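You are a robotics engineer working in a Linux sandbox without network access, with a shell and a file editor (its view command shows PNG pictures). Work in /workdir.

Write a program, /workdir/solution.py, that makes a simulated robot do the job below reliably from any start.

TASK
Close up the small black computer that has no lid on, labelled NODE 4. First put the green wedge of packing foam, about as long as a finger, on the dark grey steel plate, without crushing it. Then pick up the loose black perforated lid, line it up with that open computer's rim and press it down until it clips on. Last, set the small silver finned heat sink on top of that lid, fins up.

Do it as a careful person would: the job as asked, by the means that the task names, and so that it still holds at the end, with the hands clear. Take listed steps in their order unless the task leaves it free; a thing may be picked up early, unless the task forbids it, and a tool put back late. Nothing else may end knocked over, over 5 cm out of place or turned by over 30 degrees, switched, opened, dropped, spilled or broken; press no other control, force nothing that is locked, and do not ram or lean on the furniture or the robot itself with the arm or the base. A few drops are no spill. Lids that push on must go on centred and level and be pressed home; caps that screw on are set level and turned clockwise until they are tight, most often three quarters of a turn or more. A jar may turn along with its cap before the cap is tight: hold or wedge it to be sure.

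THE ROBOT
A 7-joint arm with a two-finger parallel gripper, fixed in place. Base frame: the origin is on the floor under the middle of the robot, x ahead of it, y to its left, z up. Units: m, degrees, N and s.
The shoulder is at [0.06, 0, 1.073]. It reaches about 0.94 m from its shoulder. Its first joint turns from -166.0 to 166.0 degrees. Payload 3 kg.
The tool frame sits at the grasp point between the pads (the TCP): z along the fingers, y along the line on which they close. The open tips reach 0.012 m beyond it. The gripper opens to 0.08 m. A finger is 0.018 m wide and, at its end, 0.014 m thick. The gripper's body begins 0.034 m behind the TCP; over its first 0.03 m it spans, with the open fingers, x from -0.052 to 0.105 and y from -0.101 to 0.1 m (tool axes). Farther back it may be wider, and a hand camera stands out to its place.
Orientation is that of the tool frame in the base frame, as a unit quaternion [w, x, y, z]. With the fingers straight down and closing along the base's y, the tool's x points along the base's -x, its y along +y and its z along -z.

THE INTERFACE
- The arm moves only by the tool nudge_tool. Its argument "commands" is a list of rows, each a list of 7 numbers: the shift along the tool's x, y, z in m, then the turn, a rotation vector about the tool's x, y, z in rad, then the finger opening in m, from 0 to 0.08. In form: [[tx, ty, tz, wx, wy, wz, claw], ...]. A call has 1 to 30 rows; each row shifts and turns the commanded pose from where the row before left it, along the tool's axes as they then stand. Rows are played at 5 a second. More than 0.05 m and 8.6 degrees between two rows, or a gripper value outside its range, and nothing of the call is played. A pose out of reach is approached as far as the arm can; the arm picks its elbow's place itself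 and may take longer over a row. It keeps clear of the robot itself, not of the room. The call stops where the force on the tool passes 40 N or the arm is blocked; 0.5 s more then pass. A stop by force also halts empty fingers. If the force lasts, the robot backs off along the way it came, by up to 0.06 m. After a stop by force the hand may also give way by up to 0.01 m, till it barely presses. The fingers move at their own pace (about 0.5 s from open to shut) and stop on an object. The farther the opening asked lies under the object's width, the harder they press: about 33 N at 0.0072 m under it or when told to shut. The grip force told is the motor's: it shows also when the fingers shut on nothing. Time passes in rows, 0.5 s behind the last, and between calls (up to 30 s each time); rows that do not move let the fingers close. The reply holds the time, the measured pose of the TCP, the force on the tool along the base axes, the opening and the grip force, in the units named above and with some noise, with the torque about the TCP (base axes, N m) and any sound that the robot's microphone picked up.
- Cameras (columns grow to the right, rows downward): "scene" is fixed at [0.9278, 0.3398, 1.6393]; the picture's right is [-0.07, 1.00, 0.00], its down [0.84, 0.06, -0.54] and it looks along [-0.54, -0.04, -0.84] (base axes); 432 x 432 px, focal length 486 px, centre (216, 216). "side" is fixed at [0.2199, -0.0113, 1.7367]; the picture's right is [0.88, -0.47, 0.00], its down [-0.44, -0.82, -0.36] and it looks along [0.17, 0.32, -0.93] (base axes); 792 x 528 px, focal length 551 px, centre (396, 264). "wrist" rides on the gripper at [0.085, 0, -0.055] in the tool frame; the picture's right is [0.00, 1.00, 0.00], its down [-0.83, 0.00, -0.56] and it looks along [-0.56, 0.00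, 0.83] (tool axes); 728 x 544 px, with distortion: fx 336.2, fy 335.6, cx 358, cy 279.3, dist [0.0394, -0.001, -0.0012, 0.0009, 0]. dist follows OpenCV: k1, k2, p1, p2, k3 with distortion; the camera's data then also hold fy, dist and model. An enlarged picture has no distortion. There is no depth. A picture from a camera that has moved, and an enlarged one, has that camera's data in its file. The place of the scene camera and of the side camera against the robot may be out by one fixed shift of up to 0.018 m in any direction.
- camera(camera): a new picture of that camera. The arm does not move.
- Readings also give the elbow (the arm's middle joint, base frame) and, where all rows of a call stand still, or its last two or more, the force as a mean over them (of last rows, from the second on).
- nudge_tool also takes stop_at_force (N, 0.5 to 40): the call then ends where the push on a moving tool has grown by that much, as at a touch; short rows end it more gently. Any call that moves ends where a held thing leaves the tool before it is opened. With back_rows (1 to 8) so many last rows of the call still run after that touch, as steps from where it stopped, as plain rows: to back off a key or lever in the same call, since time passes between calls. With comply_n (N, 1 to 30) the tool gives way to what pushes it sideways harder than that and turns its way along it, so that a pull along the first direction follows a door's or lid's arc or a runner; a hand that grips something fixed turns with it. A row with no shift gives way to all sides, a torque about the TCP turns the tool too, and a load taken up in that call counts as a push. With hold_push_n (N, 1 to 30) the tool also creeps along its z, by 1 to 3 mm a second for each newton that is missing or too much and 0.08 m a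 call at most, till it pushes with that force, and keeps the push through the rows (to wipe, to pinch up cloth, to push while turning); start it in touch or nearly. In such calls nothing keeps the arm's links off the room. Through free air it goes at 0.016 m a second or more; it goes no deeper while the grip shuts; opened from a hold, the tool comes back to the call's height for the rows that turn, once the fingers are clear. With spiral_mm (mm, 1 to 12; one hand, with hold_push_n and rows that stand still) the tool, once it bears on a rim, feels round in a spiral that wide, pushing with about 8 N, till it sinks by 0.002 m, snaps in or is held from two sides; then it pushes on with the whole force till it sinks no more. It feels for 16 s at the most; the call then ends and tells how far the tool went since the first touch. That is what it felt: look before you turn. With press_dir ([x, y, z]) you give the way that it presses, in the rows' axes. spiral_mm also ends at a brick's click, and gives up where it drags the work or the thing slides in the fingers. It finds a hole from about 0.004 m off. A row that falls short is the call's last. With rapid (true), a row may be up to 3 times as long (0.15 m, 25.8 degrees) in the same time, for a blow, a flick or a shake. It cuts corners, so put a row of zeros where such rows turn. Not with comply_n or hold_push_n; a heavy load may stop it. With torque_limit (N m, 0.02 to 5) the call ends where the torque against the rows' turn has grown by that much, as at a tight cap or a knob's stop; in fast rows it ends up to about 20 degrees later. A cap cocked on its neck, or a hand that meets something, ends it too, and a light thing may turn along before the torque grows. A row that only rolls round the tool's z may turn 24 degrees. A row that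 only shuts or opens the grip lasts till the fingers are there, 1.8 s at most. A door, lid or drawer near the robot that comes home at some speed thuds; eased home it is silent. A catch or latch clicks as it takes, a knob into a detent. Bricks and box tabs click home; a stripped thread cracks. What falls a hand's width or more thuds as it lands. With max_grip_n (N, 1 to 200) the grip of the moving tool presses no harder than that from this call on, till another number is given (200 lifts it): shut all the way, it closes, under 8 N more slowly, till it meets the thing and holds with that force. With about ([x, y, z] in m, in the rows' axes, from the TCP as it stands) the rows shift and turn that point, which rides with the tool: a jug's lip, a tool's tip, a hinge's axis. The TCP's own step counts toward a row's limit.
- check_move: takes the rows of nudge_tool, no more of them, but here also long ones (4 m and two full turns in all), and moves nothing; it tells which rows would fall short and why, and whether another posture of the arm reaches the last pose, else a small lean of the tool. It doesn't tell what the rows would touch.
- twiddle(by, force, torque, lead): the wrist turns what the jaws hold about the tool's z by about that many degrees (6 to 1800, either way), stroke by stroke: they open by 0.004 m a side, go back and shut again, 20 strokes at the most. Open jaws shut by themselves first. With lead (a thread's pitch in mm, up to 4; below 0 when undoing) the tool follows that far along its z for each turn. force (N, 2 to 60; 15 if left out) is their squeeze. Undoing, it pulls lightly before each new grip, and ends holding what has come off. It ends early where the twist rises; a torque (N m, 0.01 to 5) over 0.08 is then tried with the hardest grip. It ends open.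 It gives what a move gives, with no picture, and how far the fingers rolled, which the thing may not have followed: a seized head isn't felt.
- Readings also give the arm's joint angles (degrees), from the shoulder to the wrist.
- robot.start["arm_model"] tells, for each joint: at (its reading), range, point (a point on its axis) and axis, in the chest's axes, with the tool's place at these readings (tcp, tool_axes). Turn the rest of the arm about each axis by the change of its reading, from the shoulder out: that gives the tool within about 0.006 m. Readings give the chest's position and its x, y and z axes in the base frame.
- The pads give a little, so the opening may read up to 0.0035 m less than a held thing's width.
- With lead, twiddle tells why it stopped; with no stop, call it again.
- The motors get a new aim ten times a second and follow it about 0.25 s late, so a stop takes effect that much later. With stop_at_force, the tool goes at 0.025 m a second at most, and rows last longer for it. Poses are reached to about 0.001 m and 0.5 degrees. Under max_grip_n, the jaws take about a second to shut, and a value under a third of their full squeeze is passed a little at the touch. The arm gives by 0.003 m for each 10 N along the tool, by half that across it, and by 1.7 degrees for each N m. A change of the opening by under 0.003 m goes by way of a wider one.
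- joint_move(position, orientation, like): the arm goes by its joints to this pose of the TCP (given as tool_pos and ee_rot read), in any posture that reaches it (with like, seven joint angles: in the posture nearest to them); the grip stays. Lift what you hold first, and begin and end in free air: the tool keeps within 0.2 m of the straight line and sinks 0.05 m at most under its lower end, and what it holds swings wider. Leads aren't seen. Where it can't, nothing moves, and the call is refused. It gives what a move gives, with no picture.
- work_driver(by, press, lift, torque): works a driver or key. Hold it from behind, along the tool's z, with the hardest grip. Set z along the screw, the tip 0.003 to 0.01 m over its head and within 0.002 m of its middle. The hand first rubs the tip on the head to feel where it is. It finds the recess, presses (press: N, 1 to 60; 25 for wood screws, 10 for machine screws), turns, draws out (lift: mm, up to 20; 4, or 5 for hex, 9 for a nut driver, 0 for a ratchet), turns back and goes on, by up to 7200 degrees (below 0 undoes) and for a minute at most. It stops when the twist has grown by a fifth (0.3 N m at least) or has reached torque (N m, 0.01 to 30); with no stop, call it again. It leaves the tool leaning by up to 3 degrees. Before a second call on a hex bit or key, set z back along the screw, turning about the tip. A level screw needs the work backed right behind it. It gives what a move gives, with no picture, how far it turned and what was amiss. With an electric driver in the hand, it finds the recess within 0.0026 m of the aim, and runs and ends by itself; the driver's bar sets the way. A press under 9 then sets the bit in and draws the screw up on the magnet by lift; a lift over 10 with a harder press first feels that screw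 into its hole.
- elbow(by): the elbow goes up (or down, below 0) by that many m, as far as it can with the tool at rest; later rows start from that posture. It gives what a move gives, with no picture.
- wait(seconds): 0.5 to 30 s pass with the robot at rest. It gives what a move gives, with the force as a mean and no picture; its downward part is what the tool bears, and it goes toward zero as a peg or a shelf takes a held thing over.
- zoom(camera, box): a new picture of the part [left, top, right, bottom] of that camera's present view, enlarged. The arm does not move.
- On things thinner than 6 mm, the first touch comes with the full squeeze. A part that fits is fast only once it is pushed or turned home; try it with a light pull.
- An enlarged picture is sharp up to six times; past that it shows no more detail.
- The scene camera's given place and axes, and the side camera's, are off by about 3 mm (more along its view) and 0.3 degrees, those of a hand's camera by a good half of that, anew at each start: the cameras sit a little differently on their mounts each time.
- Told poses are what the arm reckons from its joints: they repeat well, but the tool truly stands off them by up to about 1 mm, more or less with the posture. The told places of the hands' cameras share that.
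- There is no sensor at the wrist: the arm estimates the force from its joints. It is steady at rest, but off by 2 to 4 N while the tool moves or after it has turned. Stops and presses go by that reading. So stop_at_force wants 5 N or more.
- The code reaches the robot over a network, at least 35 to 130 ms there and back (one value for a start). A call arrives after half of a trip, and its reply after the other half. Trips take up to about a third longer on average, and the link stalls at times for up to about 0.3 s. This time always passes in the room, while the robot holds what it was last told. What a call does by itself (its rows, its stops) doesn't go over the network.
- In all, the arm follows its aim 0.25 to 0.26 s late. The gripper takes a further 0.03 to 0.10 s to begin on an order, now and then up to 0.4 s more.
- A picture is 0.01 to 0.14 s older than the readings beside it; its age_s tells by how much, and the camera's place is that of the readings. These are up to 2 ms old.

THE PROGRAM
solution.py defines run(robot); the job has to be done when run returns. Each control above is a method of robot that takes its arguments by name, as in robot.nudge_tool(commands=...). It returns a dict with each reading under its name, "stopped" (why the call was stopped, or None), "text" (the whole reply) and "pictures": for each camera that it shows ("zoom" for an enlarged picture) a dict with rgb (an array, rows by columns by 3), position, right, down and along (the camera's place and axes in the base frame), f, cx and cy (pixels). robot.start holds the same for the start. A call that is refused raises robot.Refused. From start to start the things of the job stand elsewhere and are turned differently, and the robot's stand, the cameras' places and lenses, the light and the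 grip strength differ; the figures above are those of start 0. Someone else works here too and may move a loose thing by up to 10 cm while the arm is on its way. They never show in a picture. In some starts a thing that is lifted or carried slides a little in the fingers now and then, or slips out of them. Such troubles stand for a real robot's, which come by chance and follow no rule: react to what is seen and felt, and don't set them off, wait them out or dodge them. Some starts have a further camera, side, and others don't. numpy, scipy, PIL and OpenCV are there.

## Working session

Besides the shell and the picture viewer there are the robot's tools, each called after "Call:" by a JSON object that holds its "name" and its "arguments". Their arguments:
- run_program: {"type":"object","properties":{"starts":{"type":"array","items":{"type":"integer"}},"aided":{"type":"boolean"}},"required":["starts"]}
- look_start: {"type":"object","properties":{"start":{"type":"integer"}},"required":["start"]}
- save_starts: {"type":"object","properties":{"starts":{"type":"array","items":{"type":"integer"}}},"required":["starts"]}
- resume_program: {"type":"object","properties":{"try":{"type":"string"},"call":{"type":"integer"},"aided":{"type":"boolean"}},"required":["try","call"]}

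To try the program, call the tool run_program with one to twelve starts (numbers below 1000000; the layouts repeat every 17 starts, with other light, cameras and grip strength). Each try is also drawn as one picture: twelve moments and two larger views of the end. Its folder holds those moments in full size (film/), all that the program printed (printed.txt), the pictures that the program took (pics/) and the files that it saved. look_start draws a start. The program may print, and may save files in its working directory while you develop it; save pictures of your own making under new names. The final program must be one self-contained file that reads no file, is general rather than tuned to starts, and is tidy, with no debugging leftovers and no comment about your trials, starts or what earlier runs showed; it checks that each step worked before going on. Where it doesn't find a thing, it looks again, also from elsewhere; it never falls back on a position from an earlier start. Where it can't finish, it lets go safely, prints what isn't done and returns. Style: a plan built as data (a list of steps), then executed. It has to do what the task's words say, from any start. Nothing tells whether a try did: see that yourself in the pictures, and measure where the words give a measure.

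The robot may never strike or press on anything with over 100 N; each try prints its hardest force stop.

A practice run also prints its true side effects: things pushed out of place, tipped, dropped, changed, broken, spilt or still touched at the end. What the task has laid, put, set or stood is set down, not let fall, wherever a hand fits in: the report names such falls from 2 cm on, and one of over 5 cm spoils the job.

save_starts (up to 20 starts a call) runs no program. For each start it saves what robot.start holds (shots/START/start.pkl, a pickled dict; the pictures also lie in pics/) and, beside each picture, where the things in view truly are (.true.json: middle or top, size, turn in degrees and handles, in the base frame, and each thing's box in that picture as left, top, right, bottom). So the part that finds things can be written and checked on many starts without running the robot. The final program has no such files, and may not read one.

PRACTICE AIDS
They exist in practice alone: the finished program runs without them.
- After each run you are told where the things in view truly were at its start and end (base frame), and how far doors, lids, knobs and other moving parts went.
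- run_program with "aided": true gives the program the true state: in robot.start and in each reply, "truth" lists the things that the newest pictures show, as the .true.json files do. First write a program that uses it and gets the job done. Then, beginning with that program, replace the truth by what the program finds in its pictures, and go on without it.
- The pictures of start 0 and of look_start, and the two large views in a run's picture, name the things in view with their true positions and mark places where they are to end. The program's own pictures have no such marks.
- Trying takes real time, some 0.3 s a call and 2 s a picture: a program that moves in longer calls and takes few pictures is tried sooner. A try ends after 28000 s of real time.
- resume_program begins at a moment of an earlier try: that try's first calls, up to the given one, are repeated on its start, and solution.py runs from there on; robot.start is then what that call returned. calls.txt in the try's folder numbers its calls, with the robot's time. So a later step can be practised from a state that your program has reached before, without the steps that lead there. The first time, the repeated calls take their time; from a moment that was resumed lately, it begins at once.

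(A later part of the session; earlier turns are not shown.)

Call:
{"name": "run_program", "arguments": {"starts": [1,2,3,4,5,7,8,9], "aided": true}}

```text
start 1: the program ran to its end; ended at 59 s after 52 calls; force stops 0; side effects: none; picture: runs/005_start1/film.png
truly, at the start (base frame, m): foam wedge middle [0.696, 0.34, 0.835], turned -91.0 degrees; steel plate middle [0.384, 0.023, 0.782], turned -177.0 degrees; studded computer middle [0.71, 0.333, 0.817], turned 87.0 degrees; heat sink middle [0.543, 0.328, 0.785], turned 105.0 degrees; black computer lid middle [0.43, 0.3, 0.782], turned -90.0 degrees
truly, at the end (base frame, m): foam wedge middle [0.389, 0.03, 0.794], turned -119.0 degrees; steel plate middle [0.384, 0.023, 0.782], turned -177.0 degrees; studded computer middle [0.71, 0.333, 0.817], turned 87.0 degrees; heat sink middle [0.709, 0.333, 0.838], turned 87.0 degrees; black computer lid middle [0.71, 0.333, 0.831], turned -93.0 degrees; node 4 power button middle [0.689, 0.286, 0.82], slid to -0.0 (shut 0.0, open 0.001); memory card middle [0.708, 0.291, 0.809], turned 177.0 degrees; router reset button middle [0.718, 0.397, 0.819], slid to -0.0 (shut 0.0, open 0.001); adapter lead plug middle [0.751, 0.297, 0.813], turned 87.0 degrees; router power plug middle [0.673, 0.41, 0.813], turned -92.0 degrees; mini router middle [0.711, 0.427, 0.817], turned -92.0 degrees; adapter lead plug middle [0.789, 0.386, 0.813], turned -92.0 degrees; clear computer lid middle [0.831, 0.363, 0.828], turned -92.0 degrees; node 2 cooling fan middle [0.832, 0.371, 0.823], turned to -0.0 degrees (shut 0.0, open 360.0); fan-cooled computer middle [0.831, 0.353, 0.817], turned -92.0 degrees; node 3 power button middle [0.7, 0.468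, 0.82], slid to -0.0 (shut 0.0, open 0.001)
truly, parts that move: node 2 cooling fan turns from 0 (shut) to 360 (open) degrees: -0 at the start, -0 to -0 on the way, -0 at the end; node 4 power button slides from 0 (shut) to 1 (open) mm: -0 at the start, -0 to -0 on the way, -0 at the end; router reset button slides from 0 (shut) to 1 (open) mm: -0 at the start, -0 to -0 on the way, -0 at the end; node 3 power button slides from 0 (shut) to 1 (open) mm: -0 at the start, -0 to -0 on the way, -0 at the end
-53.4 []
snap
28.6 go [0.4298, 0.2995, 0.7929] w 0.0794 0.1 F [-1.3, 0.4, 2.7] q7 -55.1 []
30.0 grip [0.4293, 0.2992, 0.7929] w 0.066 23.4 F [0.7, -0.6, -0.7] q7 -55.0 [] L=[0.429, 0.3, 0.782, -90.0, 0.0]
31.6 go [0.4289, 0.2988, 0.8682] w 0.066 23.3 F [1.0, -0.7, -2.3] q7 -52.4 [] L=[0.428, 0.3, 0.857, -90.0, 0.0]
snap L=[0.429, 0.3, 0.857, -90.0, 0.0]
34.1 go [0.711, 0.3335, 0.8684] w 0.066 23.5 F [-1.2, -0.4, -1.3] q7 -63.3 [] L=[0.71, 0.335, 0.857, -93.0, 0.0]
snap
35.0 go [0.7101, 0.3319, 0.8507] w 0.066 23.8 F [0.6, -1.6, -0.8] q7 -63.4 [] L=[0.71, 0.333, 0.839, -93.0, 0.0]
35.8 go [0.7101, 0.332, 0.8491] w 0.066 24.1 F [0.8, -1.0, -0.8] q7 -63.4 [] L=[0.709, 0.333, 0.838, -93.0, 0.0]
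snap
37.5 touch [0.7103, 0.3319, 0.8432] w 0.066 23.1 F [-0.2, -0.1, -0.1] q7 -63.4 ["stopped in row 5: the force on the tool changed by as much as was asked; the commanded pose now lies on the row's line, as far along as the tool got"] L=[0.71, 0.333, 0.832, -93.0, 0.0]
39.3 press [0.7117, 0.3325, 0.8415] w 0.066 23.6 F [-8.4, -2.6, 23.4] q7 -63.4 ['heard: snap'] L=[0.711, 0.334, 0.83, -93.0, 0.0] C=[0.711, 0.334, 0.816, 87.0, 0.0]
41.1 unload [0.7112, 0.3322, 0.8417] w 0.066 23.6 F [0.2, -0.2, 2.4] q7 -63.3 [] L=[0.71, 0.333, 0.831, -93.0, 0.0] C=[0.71, 0.333, 0.817, 87.0, 0.0]
42.1 grip [0.7101, 0.3317, 0.8395] w 0.0801 0.0 F [0.5, 0.1, -0.6] q7 -63.3 []
43.2 go [0.7103, 0.3314, 0.8999] w 0.0801 0.0 F [-1.2, -0.4, -0.4] q7 -62.8 []
snap
[]
45.6 go [0.5434, 0.3289, 0.8744] w 0.0598 0.1 F [-0.3, 0.9, -0.7] q7 -71.0 []
snap
46.6 go [0.5429, 0.3279, 0.8235] w 0.0598 0.1 F [-0.5, 1.9, 0.8] q7 -72.1 []
snap
48.5 go [0.5428, 0.3284, 0.7941] w 0.0598 0.1 F [0.6, -2.1, 1.3] q7 -72.7 []
51.5 grip [0.5429, 0.3283, 0.7943] w 0.0275 12.2 F [0.6, -1.7, 0.6] q7 -72.4 [] H=[0.542, 0.328, 0.786, 105.0, 0.0]
53.1 go [0.5428, 0.3284, 0.869] w 0.0275 11.8 F [-0.2, -2.8, -2.8] q7 -71.7 [] H=[0.542, 0.328, 0.86, 105.0, 0.0]
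snap
54.8 go [0.7105, 0.3329, 0.8688] w 0.0275 12.0 F [-1.8, -2.9, -0.8] q7 -63.4 [] H=[0.71, 0.333, 0.86, 88.0, 0.0]
snap H=[0.709, 0.333, 0.86, 88.0, 0.0]
56.7 go [0.71, 0.3333, 0.8468] w 0.0275 11.9 F [0.8, 0.9, 1.9] q7 -62.6 ["stopped in row 1: the force on the tool changed by as much as was asked; the commanded pose now lies on the row's line, as far along as the tool got"] H=[0.709, 0.333, 0.838, 87.0, 0.0]
57.7 grip [0.71, 0.3333, 0.8467] w 0.0597 0.0 F [1.7, 1.3, 0.9] q7 -62.6 []
58.7 go [0.7096, 0.3323, 0.9267] w 0.0597 0.0 F [0.8, 0.7, -1.3] q7 -62.1 []
snap

start 2: the program ran to its end; ended at 62 s after 52 calls; force stops 0; side effects: none; picture: runs/005_start2/film.png
truly, at the start (base frame, m): foam wedge middle [0.746, 0.34, 0.835], turned -91.0 degrees; steel plate middle [0.359, -0.049, 0.782], turned -48.0 degrees; studded computer middle [0.76, 0.333, 0.817], turned 87.0 degrees; heat sink middle [0.5, 0.204, 0.785], turned 157.0 degrees; black computer lid middle [0.48, 0.3, 0.782], turned -90.0 degrees; router power plug middle [0.722, 0.409, 0.813], turned -92.0 degrees
truly, at the end (base frame, m): foam wedge middle [0.367, -0.051, 0.794], turned -172.0 degrees; steel plate middle [0.359, -0.049, 0.782], turned -48.0 degrees; studded computer middle [0.76, 0.333, 0.817], turned 87.0 degrees; heat sink middle [0.76, 0.333, 0.838], turned 177.0 degrees; black computer lid middle [0.76, 0.333, 0.831], turned -93.0 degrees; node 4 power button middle [0.739, 0.286, 0.82], slid to -0.0 (shut 0.0, open 0.001); memory card middle [0.758, 0.291, 0.809], turned 177.0 degrees; router reset button middle [0.768, 0.397, 0.819], slid to -0.0 (shut 0.0, open 0.001); adapter lead plug middle [0.801, 0.296, 0.813], turned 87.0 degrees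; router power plug middle [0.722, 0.41, 0.813], turned -92.0 degrees; mini router middle [0.761, 0.427, 0.817], turned -92.0 degrees; adapter lead plug middle [0.839, 0.386, 0.813], turned -92.0 degrees; clear computer lid middle [0.881, 0.363, 0.828], turned -92.0 degrees; node 2 cooling fan middle [0.882, 0.371, 0.823], turned to -0.0 degrees (shut 0.0, open 360.0); fan-cooled computer middle [0.881, 0.353, 0.817], turned -92.0 degrees; node 3 power button middle [0.75, 0.468, 0.82], slid to -0.0 (shut 0.0, open 0.001)
truly, parts that move: node 2 cooling fan turns from 0 (shut) to 360 (open) degrees: -0 at the start, -0 to -0 on the way, -0 at the end; node 4 power button slides from 0 (shut) to 1 (open) mm: -0 at the start, -0 to -0 on the way, -0 at the end; router reset button slides from 0 (shut) to 1 (open) mm: -0 at the start, -0 to -0 on the way, -0 at the end; node 3 power button slides from 0 (shut) to 1 (open) mm: -0 at the start, -0 to -0 on the way, -0 at the end
54.4 []
snap
28.0 go [0.4806, 0.3003, 0.817] w 0.08 0.0 F [1.6, 0.1, -0.4] q7 -52.9 []
snap
29.8 go [0.4801, 0.2998, 0.7923] w 0.08 0.1 F [-0.6, -0.8, 0.6] q7 -53.6 []
31.6 grip [0.4801, 0.2996, 0.7932] w 0.066 20.6 F [-1.1, -1.2, 0.2] q7 -53.5 []
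33.2 go [0.4793, 0.2996, 0.8679] w 0.066 20.5 F [-0.7, 0.2, -0.3] q7 -53.9 [] L=[0.479, 0.3, 0.857, -90.0, 0.0]
snap
35.7 go [0.7611, 0.3323, 0.8688] w 0.066 20.4 F [1.0, -0.2, 1.2] q7 -61.7 [] L=[0.761, 0.333, 0.858, -93.0, 0.0]
snap L=[0.761, 0.332, 0.857, -93.0, 0.0]
36.7 go [0.7598, 0.3335, 0.8498] w 0.066 20.3 F [-1.4, 0.6, -0.2] q7 -61.5 [] L=[0.76, 0.334, 0.839, -93.0, 0.0]
37.5 go [0.7599, 0.332, 0.8492] w 0.066 20.8 F [-1.7, -2.1, 0.8] q7 -61.9 [] L=[0.76, 0.333, 0.838, -93.0, 0.0]
snap
39.5 touch [0.7605, 0.3324, 0.8432] w 0.066 20.2 F [2.0, 1.2, 1.3] q7 -61.8 ["stopped in row 7: the force on the tool changed by as much as was asked; the commanded pose now lies on the row's line, as far along as the tool got"] L=[0.76, 0.333, 0.832, -93.0, 0.0]
41.4 press [0.7608, 0.3328, 0.8401] w 0.0661 20.5 F [-2.8, -1.3, 22.2] q7 -61.8 ['heard: snap'] L=[0.761, 0.333, 0.83, -93.0, 0.0] C=[0.761, 0.333, 0.816, 87.0, 0.0]
43.2 unload [0.7599, 0.3326, 0.8403] w 0.066 20.0 F [2.2, 1.3, 1.9] q7 -61.7 [] L=[0.76, 0.333, 0.831, -93.0, 0.0] C=[0.76, 0.333, 0.817, 87.0, 0.0]
44.2 grip [0.7595, 0.332, 0.8383] w 0.08 0.1 F [3.5, 0.7, -0.5] q7 -61.6 []
45.2 go [0.7594, 0.3314, 0.8981] w 0.08 0.0 F [1.2, 0.2, -1.0] q7 -61.5 []
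snap
[]
48.0 go [0.5001, 0.2043, 0.8747] w 0.06 0.0 F [1.4, 2.2, -1.3] q7 -42.5 []
snap
49.1 go [0.5005, 0.2038, 0.8236] w 0.06 0.1 F [2.2, 1.7, -0.3] q7 -43.2 []
snap
51.2 go [0.5, 0.204, 0.7938] w 0.06 0.0 F [-1.1, -0.3, -0.9] q7 -44.2 []
53.8 grip [0.5002, 0.2038, 0.7941] w 0.0275 13.3 F [-0.8, 0.5, -0.7] q7 -44.4 []
55.4 go [0.4991, 0.2042, 0.8688] w 0.0275 13.6 F [-0.5, -1.6, -1.4] q7 -43.0 [] H=[0.499, 0.204, 0.86, 157.0, 0.0]
snap
58.0 go [0.7611, 0.3325, 0.8708] w 0.0275 13.1 F [-1.0, -0.6, 0.7] q7 -60.8 [] H=[0.761, 0.333, 0.862, 177.0, 0.0]
snap H=[0.76, 0.332, 0.861, 177.0, 0.0]
60.0 go [0.7599, 0.3332, 0.847] w 0.0275 12.7 F [-0.1, -0.6, 0.8] q7 -61.0 ["stopped in row 1: the force on the tool changed by as much as was asked; the commanded pose now lies on the row's line, as far along as the tool got"] H=[0.76, 0.333, 0.838, 177.0, 0.0]
61.0 grip [0.7599, 0.3332, 0.847] w 0.0595 0.0 F [0.3, -0.6, 0.2] q7 -61.0 []
62.1 go [0.7595, 0.3325, 0.9258] w 0.0595 0.1 F [0.8, -0.7, -0.8] q7 -60.9 []
snap

start 3: the program ran to its end; ended at 63 s after 52 calls; force stops 0; side effects: none; picture: runs/005_start3/film.png
truly, at the start (base frame, m): foam wedge middle [0.746, 0.34, 0.835], turned -91.0 degrees; steel plate middle [0.668, -0.116, 0.782], turned -106.0 degrees; studded computer middle [0.76, 0.333, 0.817], turned 87.0 degrees; heat sink middle [0.544, 0.454, 0.785], turned -164.0 degrees; black computer lid middle [0.48, 0.3, 0.782], turned -90.0 degrees; router power plug middle [0.722, 0.41, 0.813], turned -92.0 degrees
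truly, at the end (base frame, m): foam wedge middle [0.674, -0.126, 0.794], turned 129.0 degrees; steel plate middle [0.668, -0.116, 0.782], turned -106.0 degrees; studded computer middle [0.76, 0.333, 0.817], turned 87.0 degrees; heat sink middle [0.761, 0.334, 0.838], turned 177.0 degrees; black computer lid middle [0.76, 0.333, 0.831], turned -93.0 degrees; node 4 power button middle [0.738, 0.286, 0.82], slid to -0.0 (shut 0.0, open 0.001); memory card middle [0.757, 0.291, 0.809], turned 177.0 degrees; router reset button middle [0.768, 0.397, 0.819], slid to -0.0 (shut 0.0, open 0.001); adapter lead plug middle [0.8, 0.297, 0.813], turned 87.0 degrees; router power plug middle [0.722, 0.41, 0.813], turned -92.0 degrees; mini router middle [0.761, 0.427, 0.817], turned -92.0 degrees; adapter lead plug middle [0.839, 0.387, 0.813], turned -92.0 degrees; clear computer lid middle [0.881, 0.363, 0.828], turned -92.0 degrees; node 2 cooling fan middle [0.882, 0.371, 0.823], turned to -0.0 degrees (shut 0.0, open 360.0); fan-cooled computer middle [0.881, 0.353, 0.817], turned -92.0 degrees; node 3 power button middle [0.75, 0.468, 0.82], slid to -0.0 (shut 0.0, open 0.001)
truly, parts that move: node 2 cooling fan turns from 0 (shut) to 360 (open) degrees: -0 at the start, -0 to -0 on the way, -0 at the end; node 4 power button slides from 0 (shut) to 1 (open) mm: -0 at the start, -0 to -0 on the way, -0 at the end; router reset button slides from 0 (shut) to 1 (open) mm: -0 at the start, -0 to -0 on the way, -0 at the end; node 3 power button slides from 0 (shut) to 1 (open) mm: -0 at the start, -0 to -0 on the way, -0 at the end; test key slides from 0 (shut) to 2 (open) mm: -0 at the start, -0 to -0 on the way, -0 at the end
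2.0, -3.0] q7 -57.4 []
snap
31.3 go [0.4798, 0.3, 0.7934] w 0.08 0.1 F [0.8, 0.8, 2.7] q7 -57.8 []
32.9 grip [0.4798, 0.3, 0.7934] w 0.066 21.4 F [1.0, 0.6, 1.8] q7 -57.8 [] L=[0.481, 0.3, 0.782, -90.0, 0.0]
34.5 go [0.48, 0.2993, 0.8679] w 0.066 21.2 F [-0.3, 0.9, -1.4] q7 -56.1 [] L=[0.481, 0.3, 0.857, -90.0, 0.0]
snap
37.2 go [0.7601, 0.3335, 0.8685] w 0.066 20.8 F [0.4, -0.1, -0.5] q7 -63.9 [] L=[0.76, 0.334, 0.858, -93.0, 0.0]
snap L=[0.76, 0.334, 0.859, -93.0, 0.0]
38.1 go [0.7604, 0.3327, 0.8516] w 0.066 21.1 F [0.5, -1.1, 0.9] q7 -64.0 [] L=[0.761, 0.333, 0.841, -93.0, 0.0]
39.0 go [0.7591, 0.3326, 0.8484] w 0.066 20.9 F [0.7, -0.6, 0.7] q7 -63.9 [] L=[0.759, 0.333, 0.838, -93.0, 0.0]
snap
41.1 touch [0.7595, 0.3329, 0.8423] w 0.066 20.7 F [0.0, 0.1, 1.1] q7 -63.9 ["stopped in row 7: the force on the tool changed by as much as was asked; the commanded pose now lies on the row's line, as far along as the tool got"] L=[0.76, 0.334, 0.832, -93.0, 0.0]
42.9 press [0.7605, 0.3332, 0.8394] w 0.066 21.4 F [-4.6, -1.1, 23.1] q7 -64.0 ['heard: snap'] L=[0.761, 0.334, 0.83, -93.0, 0.0] C=[0.761, 0.334, 0.816, 87.0, 0.0]
44.8 unload [0.7592, 0.3328, 0.8397] w 0.066 20.6 F [-1.2, -1.5, 1.9] q7 -63.9 [] L=[0.76, 0.333, 0.831, -93.0, 0.0] C=[0.76, 0.333, 0.817, 87.0, 0.0]
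45.6 grip [0.7592, 0.3329, 0.8398] w 0.08 0.0 F [0.2, -0.3, 2.5] q7 -63.4 []
46.6 go [0.7593, 0.3325, 0.8997] w 0.08 0.2 F [-0.4, 0.5, -0.7] q7 -63.1 []
snap
[]
49.1 go [0.5432, 0.4534, 0.875] w 0.06 0.1 F [0.3, 0.5, -0.2] q7 -62.7 []
snap
50.3 go [0.5441, 0.454, 0.8232] w 0.06 0.1 F [-0.1, -2.3, -0.3] q7 -62.6 []
snap
52.3 go [0.5437, 0.4538, 0.7938] w 0.06 0.1 F [-0.1, 2.9, -1.1] q7 -62.5 []
54.6 grip [0.5436, 0.4538, 0.7939] w 0.0275 12.6 F [0.1, 3.0, -1.2] q7 -62.5 [] H=[0.544, 0.454, 0.786, -164.0, 0.0]
56.3 go [0.5435, 0.4539, 0.8687] w 0.0275 12.8 F [0.4, 1.6, -0.4] q7 -62.2 [] H=[0.544, 0.454, 0.861, -164.0, 0.0]
snap
58.6 go [0.7606, 0.3334, 0.8678] w 0.0275 12.7 F [-1.2, 1.7, 1.0] q7 -63.4 [] H=[0.761, 0.335, 0.86, 177.0, 1.0]
snap H=[0.761, 0.334, 0.86, 177.0, 0.0]
60.8 go [0.7605, 0.3333, 0.8457] w 0.0275 12.9 F [-0.1, -0.9, 0.8] q7 -63.0 ["stopped in row 1: the force on the tool changed by as much as was asked; the commanded pose now lies on the row's line, as far along as the tool got"] H=[0.761, 0.334, 0.838, 177.0, 0.0]
61.8 grip [0.7605, 0.3333, 0.8456] w 0.0595 0.1 F [0.0, -0.3, 0.5] q7 -63.0 []
62.8 go [0.7597, 0.3329, 0.9252] w 0.0595 0.0 F [0.2, 0.3, -0.9] q7 -62.8 []
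snap

start 4: the program ran to its end; ended at 65 s after 53 calls; force stops 0; side effects: none; picture: runs/005_start4/film.png
truly, at the start (base frame, m): foam wedge middle [0.534, 0.591, 0.835], turned -46.0 degrees; steel plate middle [0.684, 0.171, 0.782], turned -30.0 degrees; studded computer middle [0.549, 0.596, 0.817], turned 132.0 degrees; heat sink middle [0.254, 0.702, 0.785], turned 111.0 degrees; black computer lid middle [0.375, 0.375, 0.782], turned -45.0 degrees
truly, at the end (base frame, m): foam wedge middle [0.693, 0.176, 0.794], turned -151.0 degrees; steel plate middle [0.684, 0.171, 0.782], turned -30.0 degrees; studded computer middle [0.55, 0.597, 0.817], turned 132.0 degrees; heat sink middle [0.551, 0.597, 0.838], turned 132.0 degrees; black computer lid middle [0.55, 0.597, 0.831], turned -48.0 degrees; node 4 power button middle [0.568, 0.549, 0.82], slid to -0.0 (shut 0.0, open 0.001); memory card middle [0.578, 0.566, 0.809], turned -138.0 degrees; adapter lead plug middle [0.605, 0.6, 0.813], turned 132.0 degrees; router reset button middle [0.51, 0.647, 0.819], slid to -0.0 (shut 0.0, open 0.001); router power plug middle [0.468, 0.624, 0.813], turned -47.0 degrees; mini router middle [0.484, 0.664, 0.817], turned -47.0 degrees; adapter lead plug middle [0.567, 0.69, 0.813], turned -47.0 degrees; clear computer lid middle [0.613, 0.703, 0.828], turned -47.0 degrees; node 2 cooling fan middle [0.608, 0.709, 0.823], turned to -0.0 degrees (shut 0.0, open 360.0); fan-cooled computer middle [0.621, 0.696, 0.817], turned -47.0 degrees; node 3 power button middle [0.447, 0.684, 0.82], slid to -0.0 (shut 0.0, open 0.001)
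truly, parts that move: node 2 cooling fan turns from 0 (shut) to 360 (open) degrees: -0 at the start, -0 to -0 on the way, -0 at the end; node 4 power button slides from 0 (shut) to 1 (open) mm: -0 at the start, -0 to -0 on the way, -0 at the end; router reset button slides from 0 (shut) to 1 (open) mm: -0 at the start, -0 to -0 on the way, -0 at the end; node 3 power button slides from 0 (shut) to 1 (open) mm: -0 at the start, -0 to -0 on the way, -0 at the end
] w 0.0801 0.0 F [-0.8, 1.0, 1.5] q7 -80.8 []
32.5 grip [0.3749, 0.3745, 0.7928] w 0.066 24.8 F [-0.2, 1.0, 1.6] q7 -80.8 []
34.0 go [0.3744, 0.3739, 0.867] w 0.066 24.8 F [0.2, 0.3, -1.7] q7 -82.8 [] L=[0.374, 0.374, 0.857, -45.0, 0.0]
snap
36.8 go [0.5482, 0.5971, 0.8693] w 0.066 24.5 F [0.0, 0.2, -1.5] q7 -79.6 [] L=[0.548, 0.597, 0.859, -48.0, 0.0]
snap
37.6 go [0.5493, 0.596, 0.8509] w 0.066 24.5 F [0.7, 1.0, 0.2] q7 -79.3 [] L=[0.549, 0.596, 0.84, -48.0, 0.0]
38.5 go [0.5493, 0.5957, 0.8491] w 0.066 24.4 F [-0.3, 1.3, 0.2] q7 -79.0 [] L=[0.549, 0.596, 0.838, -48.0, 0.0]
snap L=[0.549, 0.596, 0.839, -48.0, 0.0]
40.5 touch [0.5494, 0.5965, 0.8426] w 0.066 24.1 F [1.3, -1.4, 0.8] q7 -79.0 ["stopped in row 7: the force on the tool changed by as much as was asked; the commanded pose now lies on the row's line, as far along as the tool got"] L=[0.549, 0.597, 0.832, -48.0, 0.0]
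42.3 press [0.5506, 0.5975, 0.8409] w 0.066 24.4 F [-2.8, -4.7, 22.4] q7 -79.0 ['heard: snap'] L=[0.551, 0.598, 0.83, -48.0, 0.0] C=[0.551, 0.598, 0.816, 132.0, 0.0]
44.1 unload [0.5501, 0.5966, 0.8408] w 0.066 24.5 F [-0.1, 0.2, 1.3] q7 -79.0 [] L=[0.55, 0.597, 0.831, -48.0, 0.0] C=[0.55, 0.597, 0.817, 132.0, 0.0]
45.1 grip [0.5493, 0.5962, 0.8391] w 0.0801 0.0 F [0.3, -1.2, -1.0] q7 -79.1 []
46.3 go [0.5495, 0.5958, 0.8987] w 0.0801 0.0 F [1.9, -0.6, -1.6] q7 -79.0 []
snap
[]
48.9 go [0.2536, 0.7013, 0.8728] w 0.06 0.0 F [-0.8, -1.3, 0.2] q7 -33.6 []
snap
50.1 go [0.254, 0.7017, 0.8245] w 0.06 0.0 F [1.2, -0.3, 0.9] q7 -33.8 [] H=[0.2, 0.708, 0.785, 113.0, 0.0]
snap
53.4 go [0.1996, 0.7082, 0.794] w 0.06 0.1 F [-1.5, 0.6, -2.1] q7 -29.0 []
56.5 grip [0.1998, 0.7081, 0.7941] w 0.0275 12.2 F [-1.2, -0.1, -1.3] q7 -28.6 [] H=[0.201, 0.708, 0.786, 111.0, 0.0]
58.1 go [0.1998, 0.7083, 0.8692] w 0.0275 12.8 F [0.9, 0.0, -2.8] q7 -28.7 [] H=[0.201, 0.708, 0.861, 111.0, 0.0]
snap H=[0.201, 0.709, 0.861, 111.0, 0.0]
61.0 go [0.5504, 0.5986, 0.8675] w 0.0275 11.9 F [-1.1, -1.0, -2.3] q7 -79.1 [] H=[0.551, 0.598, 0.859, 132.0, 0.0]
snap H=[0.552, 0.598, 0.859, 132.0, 0.0]
62.9 go [0.5503, 0.5972, 0.8466] w 0.0275 12.0 F [-0.5, -0.6, 1.3] q7 -78.8 ["stopped in row 1: the force on the tool changed by as much as was asked; the commanded pose now lies on the row's line, as far along as the tool got"] H=[0.551, 0.597, 0.838, 132.0, 0.0]
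63.9 grip [0.5503, 0.5972, 0.8465] w 0.0597 0.1 F [-0.3, -0.9, 0.6] q7 -78.8 []
64.9 go [0.5503, 0.5971, 0.9266] w 0.0597 0.0 F [-0.5, 0.8, -0.8] q7 -78.9 []
snap

start 5: the program ran to its end; ended at 67 s after 53 calls; force stops 0; side effects: none; picture: runs/005_start5/film.png
truly, at the start (base frame, m): foam wedge middle [0.796, 0.14, 0.835], turned -91.0 degrees; steel plate middle [0.528, -0.33, 0.782], turned 46.0 degrees; studded computer middle [0.81, 0.133, 0.817], turned 87.0 degrees; heat sink middle [0.436, 0.379, 0.785], turned -73.0 degrees; black computer lid middle [0.53, 0.1, 0.782], turned -90.0 degrees; router power plug middle [0.772, 0.209, 0.813], turned -92.0 degrees; thin foam sliver middle [0.67, 0.485, 0.781], turned -90.0 degrees
truly, at the end (base frame, m): foam wedge middle [0.526, -0.338, 0.794], turned 102.0 degrees; steel plate middle [0.528, -0.33, 0.782], turned 46.0 degrees; studded computer middle [0.769, 0.134, 0.817], turned 87.0 degrees; heat sink middle [0.765, 0.141, 0.818], turned -90.0 degrees; black computer lid middle [0.697, 0.127, 0.782], turned -91.0 degrees; node 4 power button middle [0.747, 0.087, 0.82], slid to -0.0 (shut 0.0, open 0.001); memory card middle [0.767, 0.092, 0.809], turned 177.0 degrees; adapter lead plug middle [0.809, 0.098, 0.813], turned 87.0 degrees; router reset button middle [0.818, 0.197, 0.819], slid to -0.0 (shut 0.0, open 0.001); router power plug middle [0.772, 0.209, 0.813], turned -92.0 degrees; mini router middle [0.811, 0.227, 0.817], turned -92.0 degrees; node 3 power button middle [0.8, 0.268, 0.82], slid to -0.0 (shut 0.0, open 0.001); adapter lead plug middle [0.9, 0.185, 0.813], turned -87.0 degrees; clear computer lid middle [0.944, 0.165, 0.828], turned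 -87.0 degrees; adapter lead plug middle [0.862, 0.279, 0.813], turned 88.0 degrees; node 2 cooling fan middle [0.945, 0.173, 0.823], turned to -0.1 degrees (shut 0.0, open 360.0)
truly, parts that move: node 2 cooling fan turns from 0 (shut) to 360 (open) degrees: -0 at the start, -0.1 to -0 on the way, -0.1 at the end; node 4 power button slides from 0 (shut) to 1 (open) mm: -0 at the start, -0 to -0 on the way, -0 at the end; router reset button slides from 0 (shut) to 1 (open) mm: -0 at the start, -0 to -0 on the way, -0 at the end; node 3 power button slides from 0 (shut) to 1 (open) mm: -0 at the start, -0 to -0 on the way, -0 at the end
1 0.0 F [-4.1, -2.3, 0.4] q7 -85.0 []
snap
32.3 go [0.5286, 0.0998, 0.7928] w 0.0801 0.1 F [1.5, -1.6, 0.9] q7 -86.4 []
33.8 grip [0.5297, 0.0997, 0.7928] w 0.066 23.6 F [1.1, -1.7, 1.2] q7 -86.4 []
35.4 go [0.5294, 0.0994, 0.8678] w 0.0663 23.8 F [1.2, -3.2, -0.7] q7 -81.5 [] L=[0.53, 0.1, 0.856, -90.0, 1.0]
snap
37.8 go [0.7417, 0.1252, 0.8664] w 0.0 19.2 F [0.7, -2.7, -4.1] q7 -82.8 ['stopped in row 9: the held thing left the tool; the commanded pose is now the measured one'] L=[0.714, 0.126, 0.797, -91.0, 26.0]
snap
39.1 go [0.8374, 0.1323, 0.8533] w 0.0 19.2 F [1.3, -1.8, -0.8] q7 -80.5 []
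40.3 go [0.8571, 0.1341, 0.8523] w 0.0 18.7 F [0.5, -2.1, 0.2] q7 -78.5 ['out of reach, approached as far as the arm can: row 1 (row 1: the arm is stretched; short by 0.013 m and 0.0 degrees)']
snap
43.1 touch [0.857, 0.1335, 0.8407] w 0.0 19.0 F [-0.7, 0.3, -0.8] q7 -78.6 ["stopped in row 8: the force on the tool changed by as much as was asked; the commanded pose now lies on the row's line, as far along as the tool got"] C=[0.811, 0.133, 0.817, 87.0, 0.0]
44.9 press [0.8576, 0.1336, 0.8405] w 0.0 18.6 F [-1.7, -1.8, 26.0] q7 -78.7 [] C=[0.811, 0.133, 0.817, 87.0, 1.0]
46.7 unload [0.8561, 0.1335, 0.8408] w 0.0 19.1 F [0.6, 1.3, 1.7] q7 -78.7 [] C=[0.81, 0.133, 0.817, 87.0, 0.0]
47.9 grip [0.8553, 0.1324, 0.8408] w 0.0798 0.0 F [0.6, 0.2, 4.2] q7 -78.8 [] L=[0.697, 0.127, 0.782, -91.0, 0.0] C=[0.769, 0.134, 0.817, 87.0, 0.0]
49.2 go [0.8555, 0.1333, 0.8984] w 0.0798 0.1 F [0.7, -0.2, -0.2] q7 -78.6 [] C=[0.768, 0.134, 0.817, 87.0, 0.0]
snap
[]
53.0 go [0.4343, 0.3769, 0.8739] w 0.0598 0.1 F [0.7, -0.1, -0.7] q7 -59.9 []
snap
54.1 go [0.4363, 0.3797, 0.8243] w 0.0598 0.0 F [0.0, 1.1, 0.3] q7 -61.3 []
snap
56.0 go [0.4359, 0.3786, 0.7937] w 0.0598 0.1 F [1.2, 0.4, 0.1] q7 -60.7 []
58.0 grip [0.4359, 0.3785, 0.7936] w 0.0276 14.3 F [1.2, -0.2, 0.2] q7 -60.7 [] H=[0.436, 0.379, 0.786, -73.0, 0.0]
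59.6 go [0.4348, 0.3787, 0.8682] w 0.0276 14.5 F [0.5, 0.3, -1.7] q7 -61.0 [] H=[0.435, 0.379, 0.86, -73.0, 0.0]
snap
62.7 go [0.7692, 0.1332, 0.8697] w 0.0276 14.4 F [1.4, 1.4, -0.6] q7 -79.4 [] H=[0.769, 0.134, 0.86, -93.0, 1.0]
snap
64.6 go [0.7683, 0.1354, 0.8406] w 0.0276 15.0 F [0.6, -0.3, -0.2] q7 -79.0 [] H=[0.768, 0.135, 0.831, -93.0, 1.0]
65.8 grip [0.7682, 0.1353, 0.8407] w 0.0606 0.0 F [0.3, -1.2, 0.1] q7 -79.0 [] C=[0.769, 0.134, 0.817, 87.0, 0.0] H=[0.765, 0.141, 0.818, -90.0, 0.0]
66.8 go [0.7675, 0.1354, 0.9197] w 0.0606 0.1 F [1.3, -1.9, 0.2] q7 -79.2 []
snap

start 7: the program ran to its end; ended at 63 s after 52 calls; force stops 0; side effects: none; picture: runs/005_start7/film.png
truly, at the start (base frame, m): foam wedge middle [0.21, 0.746, 0.835], turned -1.0 degrees; steel plate middle [0.532, 0.355, 0.782], turned 153.0 degrees; studded computer middle [0.217, 0.76, 0.817], turned 177.0 degrees; heat sink middle [0.177, 0.368, 0.785], turned -17.0 degrees; black computer lid middle [0.25, 0.48, 0.782], turned 0.0 degrees
truly, at the end (base frame, m): foam wedge middle [0.523, 0.353, 0.794], turned 29.0 degrees; steel plate middle [0.532, 0.355, 0.782], turned 153.0 degrees; studded computer middle [0.216, 0.76, 0.817], turned 177.0 degrees; heat sink middle [0.217, 0.761, 0.838], turned 87.0 degrees; black computer lid middle [0.216, 0.76, 0.831], turned -3.0 degrees; node 4 power button middle [0.263, 0.738, 0.82], slid to -0.0 (shut 0.0, open 0.001); memory card middle [0.259, 0.758, 0.809], turned -93.0 degrees; router reset button middle [0.153, 0.768, 0.819], slid to -0.0 (shut 0.0, open 0.001); adapter lead plug middle [0.253, 0.801, 0.813], turned 177.0 degrees; router power plug middle [0.14, 0.722, 0.813], turned -2.0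 degrees; mini router middle [0.123, 0.761, 0.817], turned -2.0 degrees; adapter lead plug middle [0.164, 0.839, 0.813], turned -2.0 degrees; clear computer lid middle [0.187, 0.881, 0.828], turned -2.0 degrees; node 2 cooling fan middle [0.179, 0.882, 0.823], turned to -0.0 degrees (shut 0.0, open 360.0); fan-cooled computer middle [0.197, 0.881, 0.817], turned -2.0 degrees; node 3 power button middle [0.082, 0.75, 0.82], slid to -0.0 (shut 0.0, open 0.001)
truly, parts that move: node 2 cooling fan turns from 0 (shut) to 360 (open) degrees: -0 at the start, -0 to -0 on the way, -0 at the end; router reset button slides from 0 (shut) to 1 (open) mm: -0 at the start, -0 to -0 on the way, -0 at the end; node 4 power button slides from 0 (shut) to 1 (open) mm: -0 at the start, -0 to -0 on the way, -0 at the end; node 3 power button slides from 0 (shut) to 1 (open) mm: -0 at the start, -0 to -0 on the way, -0 at the end
0.7, -1.2, 0.8] q7 -90.3 []
29.9 grip [0.2497, 0.4805, 0.7935] w 0.0659 24.6 F [0.7, -2.2, 0.2] q7 -90.3 [] L=[0.25, 0.481, 0.783, 0.0, 0.0]
31.4 go [0.2494, 0.4805, 0.868] w 0.0659 24.9 F [0.9, -1.3, -0.2] q7 -97.8 [] L=[0.25, 0.481, 0.858, 0.0, 0.0]
snap
34.0 go [0.2166, 0.7604, 0.8672] w 0.0659 24.8 F [0.6, -1.5, -1.2] q7 -88.2 [] L=[0.217, 0.76, 0.857, -3.0, 1.0]
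snap L=[0.217, 0.76, 0.856, -3.0, 1.0]
34.9 go [0.2165, 0.7606, 0.8506] w 0.0659 24.7 F [1.8, -0.1, 1.0] q7 -88.1 [] L=[0.217, 0.761, 0.84, -3.0, 0.0]
35.6 go [0.2167, 0.7593, 0.8498] w 0.0659 25.0 F [2.2, -0.2, 0.3] q7 -88.1 [] L=[0.217, 0.76, 0.839, -3.0, 0.0]
snap
37.7 touch [0.2166, 0.7599, 0.8424] w 0.0659 24.2 F [-1.2, 1.4, 1.3] q7 -87.9 ["stopped in row 7: the force on the tool changed by as much as was asked; the commanded pose now lies on the row's line, as far along as the tool got"] L=[0.217, 0.76, 0.832, -3.0, 0.0]
39.5 press [0.2169, 0.7605, 0.8407] w 0.0659 24.9 F [-2.3, -4.8, 23.0] q7 -88.1 ['heard: snap'] L=[0.217, 0.761, 0.83, -3.0, 0.0] C=[0.217, 0.761, 0.816, 177.0, 0.0]
41.3 unload [0.2163, 0.7595, 0.8409] w 0.0659 24.5 F [0.2, 0.9, 1.7] q7 -88.0 [] L=[0.217, 0.76, 0.831, -3.0, 0.0] C=[0.217, 0.76, 0.817, 177.0, 0.0]
42.3 grip [0.2163, 0.7595, 0.8409] w 0.0799 0.1 F [-1.0, 0.4, 0.7] q7 -88.0 [] L=[0.216, 0.76, 0.831, -3.0, 0.0] C=[0.216, 0.76, 0.817, 177.0, 0.0]
43.4 go [0.2158, 0.7596, 0.9009] w 0.0799 0.0 F [0.1, -2.6, -0.5] q7 -88.4 []
snap
[]
47.0 go [0.1775, 0.3677, 0.8766] w 0.0601 0.1 F [-3.6, -1.6, -2.5] q7 -3.1 []
snap
48.1 go [0.176, 0.3677, 0.8233] w 0.0601 0.0 F [-2.2, -4.6, -2.6] q7 5.8 []
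snap
50.0 go [0.1777, 0.3683, 0.7946] w 0.0601 0.0 F [-0.7, 2.6, 0.8] q7 12.4 []
52.9 grip [0.1776, 0.3682, 0.7945] w 0.0276 11.8 F [-0.4, 2.8, 0.5] q7 12.4 [] H=[0.178, 0.368, 0.786, -17.0, 0.0]
54.5 go [0.1769, 0.3684, 0.8695] w 0.0276 11.7 F [-0.8, 1.8, -1.0] q7 -3.9 [] H=[0.177, 0.368, 0.86, -17.0, 0.0]
snap
58.5 go [0.2158, 0.7603, 0.8663] w 0.0276 12.5 F [-0.1, 3.3, 1.8] q7 -87.1 [] H=[0.216, 0.76, 0.857, 87.0, 0.0]
snap H=[0.217, 0.761, 0.858, 87.0, 1.0]
60.5 go [0.2163, 0.7604, 0.8469] w 0.0276 12.4 F [0.5, 2.0, 0.4] q7 -86.9 ["stopped in row 1: the force on the tool changed by as much as was asked; the commanded pose now lies on the row's line, as far along as the tool got"] H=[0.217, 0.761, 0.838, 87.0, 0.0]
61.5 grip [0.2163, 0.7604, 0.8468] w 0.0596 0.1 F [0.3, 1.8, 0.1] q7 -86.9 []
62.5 go [0.2169, 0.7603, 0.9265] w 0.0596 0.0 F [0.3, 2.5, -1.7] q7 -87.8 []
snap

start 8: the program ran to its end; ended at 48 s after 46 calls; force stops 0; side effects: none; picture: runs/005_start8/film.png
truly, at the start (base frame, m): foam wedge middle [0.39, -0.696, 0.835], turned 179.0 degrees; steel plate middle [0.151, -0.26, 0.782], turned -87.0 degrees; studded computer middle [0.383, -0.71, 0.817], turned -3.0 degrees; heat sink middle [0.289, -0.546, 0.785], turned -177.0 degrees; black computer lid middle [0.35, -0.43, 0.782], turned -180.0 degrees; router power plug middle [0.46, -0.672, 0.813], turned 178.0 degrees; router reset button middle [0.447, -0.718, 0.819], slid to -0.0 (shut 0.0, open 0.001); mini router middle [0.477, -0.711, 0.817], turned 178.0 degrees; node 3 power button middle [0.518, -0.7, 0.82], slid to -0.0 (shut 0.0, open 0.001); adapter lead plug middle [0.346, -0.751, 0.813], turned -3.0 degrees; black computer lid middle [0.565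, -0.72, 0.831], turned -2.0 degrees; studded computer middle [0.565, -0.72, 0.817], turned -2.0 degrees
truly, at the end (base frame, m): foam wedge middle [0.156, -0.266, 0.794], turned 149.0 degrees; steel plate middle [0.151, -0.26, 0.782], turned -86.0 degrees; studded computer middle [0.383, -0.71, 0.817], turned -3.0 degrees; heat sink middle [0.289, -0.546, 0.785], turned -177.0 degrees; black computer lid middle [0.355, -0.468, 0.782], turned 180.0 degrees; node 4 power button middle [0.336, -0.689, 0.82], slid to -0.0 (shut 0.0, open 0.001); router power plug middle [0.46, -0.672, 0.813], turned 178.0 degrees; memory card middle [0.341, -0.708, 0.809], turned 87.0 degrees; router reset button middle [0.447, -0.718, 0.819], slid to -0.0 (shut 0.0, open 0.001); mini router middle [0.477, -0.711, 0.817], turned 178.0 degrees; node 3 power button middle [0.518, -0.7, 0.82], slid to -0.0 (shut 0.0, open 0.001); adapter lead plug middle [0.347, -0.751, 0.813], turned -3.0 degrees; black computer lid middle [0.565, -0.72, 0.831], turned -2.0 degrees; adapter lead plug middle [0.436, -0.788, 0.813], turned 178.0 degrees; studded computer middle [0.565, -0.72, 0.817], turned -2.0 degrees; adapter lead plug middle [0.529, -0.762, 0.813], turned -2.0 degrees
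truly, parts that move: router reset button slides from 0 (shut) to 1 (open) mm: -0 at the start, -0 to -0 on the way, -0 at the end; node 3 power button slides from 0 (shut) to 1 (open) mm: -0 at the start, -0 to -0 on the way, -0 at the end; node 2 cooling fan turns from 0 (shut) to 360 (open) degrees: -0 at the start, -0 to -0 on the way, -0 at the end; node 4 power button slides from 0 (shut) to 1 (open) mm: -0 at the start, -0 to -0 on the way, -0 at the end
0.156, -0.266, 0.794, 149.0, 0.0]
24.0 go [0.1507, -0.2596, 0.8852] w 0.0502 0.1 F [-1.2, -1.8, 0.2] q7 -112.1 []
snap
[]
26.4 go [0.3506, -0.4297, 0.873] w 0.0801 0.1 F [-1.8, -0.8, 0.2] q7 -94.4 []
snap
27.4 go [0.35, -0.4303, 0.8169] w 0.0801 0.0 F [-1.8, -1.0, 1.2] q7 -101.7 []
snap
29.0 go [0.3496, -0.4293, 0.7925] w 0.0801 0.1 F [1.2, 0.0, 0.5] q7 -103.8 []
30.3 grip [0.3495, -0.4292, 0.7925] w 0.066 21.8 F [0.5, -0.2, 0.1] q7 -103.8 [] L=[0.35, -0.429, 0.782, -180.0, 0.0]
31.9 go [0.3493, -0.4292, 0.8675] w 0.066 21.4 F [-0.6, 0.9, -1.4] q7 -101.2 [] L=[0.35, -0.429, 0.857, -180.0, 0.0]
snap
33.2 go [0.355, -0.4681, 0.8672] w 0.066 21.1 F [0.1, 0.9, -1.6] q7 -103.4 ['out of reach, approached as far as the arm can: row 2 (row 2: joint 1 at its end (1 is at the shoulder); short by 0.024 m and 0.0 degrees)'] L=[0.355, -0.468, 0.857, 180.0, 0.0]
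snap
34.2 grip [0.3551, -0.468, 0.8673] w 0.0801 0.0 F [0.6, 1.1, -1.6] q7 -103.4 [] L=[0.355, -0.468, 0.782, 180.0, 0.0]
35.2 go [0.3554, -0.4678, 0.9276] w 0.0801 0.0 F [1.0, -1.0, -1.3] q7 -102.7 []
snap
[]
36.1 go [0.3497, -0.4716, 0.9234] w 0.0619 0.1 F [0.1, 1.3, -1.6] q7 -102.2 ['out of reach, approached as far as the arm can: row 1 (row 1: joint 1 at its end (1 is at the shoulder); short by 0.021 m and 1.0 degrees)']
snap
37.5 go [0.3501, -0.4727, 0.9224] w 0.0601 0.1 F [0.6, 0.5, -1.2] q7 -103.0 ['out of reach, approached as far as the arm can: row 1 (row 1: joint 1 at its end (1 is at the shoulder); short by 0.034 m and 1.0 degrees)']
snap
38.3 go [0.3503, -0.4725, 0.9217] w 0.0601 0.0 F [-1.2, 0.0, 0.1] q7 -102.8 ['out of reach, approached as far as the arm can: row 1 (row 1: joint 1 at its end (1 is at the shoulder); short by 0.039 m and 1.0 degrees)']
41.8 grip [0.3503, -0.4725, 0.9217] w 0.0 0.1 F [-0.5, -0.7, -1.4] q7 -102.8 []
43.4 go [0.3494, -0.4721, 0.9968] w 0.0 0.1 F [0.0, -0.4, 0.3] q7 -101.3 []
snap
44.3 go [0.3514, -0.4834, 0.9908] w 0.0 0.2 F [-0.7, -1.0, 0.8] q7 -95.6 ['out of reach, approached as far as the arm can: row 1 (row 1: joint 1 at its end (1 is at the shoulder); short by 0.021 m and 0.0 degrees)']
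snap
45.1 go [0.3515, -0.4833, 0.9906] w 0.0 0.1 F [0.0, -0.1, -0.7] q7 -95.6 ['out of reach, approached as far as the arm can: row 1 (row 1: joint 1 at its end (1 is at the shoulder); short by 0.039 m and 0.0 degrees)']
46.6 grip [0.3515, -0.4833, 0.9906] w 0.0601 0.0 F [0.5, -0.6, -0.6] q7 -95.6 []
47.6 go [0.3527, -0.4822, 1.0712] w 0.0601 0.0 F [2.2, 0.3, -2.2] q7 -92.9 []
snap

start 9: the program ran to its end; ended at 60 s after 52 calls; force stops 0; side effects: none; picture: runs/005_start9/film.png
truly, at the start (base frame, m): foam wedge middle [0.803, -0.252, 0.835], turned -136.0 degrees; steel plate middle [0.423, -0.208, 0.782], turned -110.0 degrees; studded computer middle [0.808, -0.267, 0.817], turned 42.0 degrees; heat sink middle [0.854, 0.146, 0.785], turned -64.0 degrees; black computer lid middle [0.587, -0.092, 0.782], turned -135.0 degrees
truly, at the end (base frame, m): foam wedge middle [0.425, -0.217, 0.794], turned 126.0 degrees; steel plate middle [0.423, -0.208, 0.782], turned -110.0 degrees; studded computer middle [0.81, -0.268, 0.817], turned 43.0 degrees; heat sink middle [0.81, -0.268, 0.838], turned -47.0 degrees; black computer lid middle [0.81, -0.268, 0.831], turned -138.0 degrees; node 4 power button middle [0.762, -0.286, 0.82], slid to -0.0 (shut 0.0, open 0.001); memory card middle [0.779, -0.296, 0.809], turned 133.0 degrees; router reset button middle [0.859, -0.227, 0.819], slid to -0.0 (shut 0.0, open 0.001); adapter lead plug middle [0.813, -0.323, 0.813], turned 43.0 degrees; router power plug middle [0.836, -0.186, 0.813], turned -137.0 degrees; mini router middle [0.876, -0.201, 0.817], turned -137.0 degrees; adapter lead plug middle [0.902, -0.284, 0.813], turned -137.0 degrees; clear computer lid middle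 [0.915, -0.331, 0.828], turned -137.0 degrees; node 2 cooling fan middle [0.921, -0.326, 0.823], turned to -0.0 degrees (shut 0.0, open 360.0); fan-cooled computer middle [0.908, -0.338, 0.817], turned -137.0 degrees; node 3 power button middle [0.897, -0.164, 0.82], slid to -0.0 (shut 0.0, open 0.001)
truly, parts that move: node 2 cooling fan turns from 0 (shut) to 360 (open) degrees: -0 at the start, -0 to -0 on the way, -0 at the end; node 4 power button slides from 0 (shut) to 1 (open) mm: -0 at the start, -0 to -0 on the way, -0 at the end; router reset button slides from 0 (shut) to 1 (open) mm: -0 at the start, -0 to -0 on the way, -0 at the end; node 3 power button slides from 0 (shut) to 1 (open) mm: -0 at the start, -0 to -0 on the way, -0 at the end
 -0.2] q7 -66.1 [] L=[0.588, -0.091, 0.857, -135.0, 0.0]
snap L=[0.588, -0.092, 0.857, -135.0, 0.0]
34.3 go [0.8066, -0.2673, 0.8669] w 0.066 25.4 F [0.3, 0.3, -0.1] q7 -68.9 [] L=[0.807, -0.267, 0.855, -138.0, 0.0]
snap
35.1 go [0.8077, -0.2665, 0.8506] w 0.066 24.8 F [-1.1, 1.2, 0.4] q7 -68.7 [] L=[0.808, -0.267, 0.839, -138.0, 0.0]
35.9 go [0.8083, -0.2655, 0.85] w 0.066 25.4 F [1.6, -0.5, 0.6] q7 -68.6 [] L=[0.808, -0.266, 0.838, -138.0, 0.0]
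snap
37.7 touch [0.8083, -0.2653, 0.8434] w 0.066 25.1 F [-2.1, -0.2, 0.5] q7 -68.6 ["stopped in row 6: the force on the tool changed by as much as was asked; the commanded pose now lies on the row's line, as far along as the tool got"] L=[0.808, -0.265, 0.832, -138.0, 0.0] C=[0.808, -0.265, 0.817, 42.0, 0.0]
39.5 press [0.8093, -0.2659, 0.8414] w 0.066 24.5 F [-8.2, 1.6, 22.4] q7 -68.5 ['heard: snap'] L=[0.809, -0.266, 0.83, -138.0, 0.0] C=[0.809, -0.266, 0.816, 42.0, 0.0]
41.2 unload [0.8088, -0.2654, 0.8414] w 0.066 25.1 F [-0.8, 0.1, 2.4] q7 -68.6 [] L=[0.809, -0.266, 0.831, -138.0, 0.0] C=[0.809, -0.266, 0.817, 42.0, 0.0]
42.2 grip [0.8079, -0.2651, 0.8399] w 0.0798 0.1 F [-1.3, 0.8, 0.9] q7 -68.5 [] L=[0.81, -0.267, 0.831, -138.0, 0.0] C=[0.81, -0.267, 0.817, 43.0, 0.0]
43.1 go [0.8082, -0.2646, 0.9001] w 0.0798 0.0 F [-2.7, -0.8, -1.3] q7 -68.0 []
snap
[]
46.2 go [0.8539, 0.1463, 0.8739] w 0.0598 0.1 F [-0.9, 1.9, 0.5] q7 -22.0 []
snap
47.3 go [0.8535, 0.1447, 0.8223] w 0.0598 0.0 F [-2.0, 1.6, -0.5] q7 -22.1 []
snap
49.1 go [0.8536, 0.1469, 0.7945] w 0.0598 0.0 F [-0.4, 0.4, 0.8] q7 -21.7 []
51.0 grip [0.8533, 0.1468, 0.7946] w 0.0276 14.8 F [-0.4, -1.3, -1.1] q7 -21.7 [] H=[0.854, 0.147, 0.786, -64.0, 0.0]
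52.7 go [0.8539, 0.1468, 0.8699] w 0.0276 14.5 F [-1.5, 0.0, -0.4] q7 -21.4 [] H=[0.855, 0.147, 0.861, -64.0, 0.0]
snap
55.8 go [0.8107, -0.2656, 0.8671] w 0.0276 15.1 F [-0.3, 0.3, 0.8] q7 -68.8 [] H=[0.811, -0.266, 0.858, -47.0, 3.0]
snap H=[0.81, -0.266, 0.858, -47.0, 3.0]
57.6 go [0.8102, -0.2676, 0.8473] w 0.0276 14.6 F [0.2, -0.5, 0.4] q7 -68.7 ["stopped in row 1: the force on the tool changed by as much as was asked; the commanded pose now lies on the row's line, as far along as the tool got"] L=[0.81, -0.268, 0.831, -138.0, 0.0] C=[0.81, -0.268, 0.817, 43.0, 0.0] H=[0.81, -0.268, 0.839, -47.0, 1.0]
58.6 grip [0.8104, -0.2676, 0.8473] w 0.0596 0.1 F [-0.2, -0.4, 0.2] q7 -68.7 [] H=[0.81, -0.268, 0.838, -47.0, 0.0]
60.4 go [0.8098, -0.2672, 0.9269] w 0.0596 0.1 F [0.4, -1.0, 0.8] q7 -68.0 []
snap
```

```bash
cd /workdir
python3 -c "
from PIL import Image
M=Image.new('RGB',(440*4,130*10))
for s in range(20):
    im=Image.open(f'shots/{s}/pics/000_wrist.png').crop((140,350,580,480))
    M.paste(im,((s%4)*440,(s//4)*130))
im=Image.open('runs/003_start0/pics/052_wrist.png')
M.paste(im.crop((150,360,260,470)).resize((660,650),Image.BICUBIC),(0,650)); M.paste(im.crop((470,360,580,470)).resize((660,650),Image.BICUBIC),(670,650))
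M.save('pics/a.png')"
```

```text
(no output)
```

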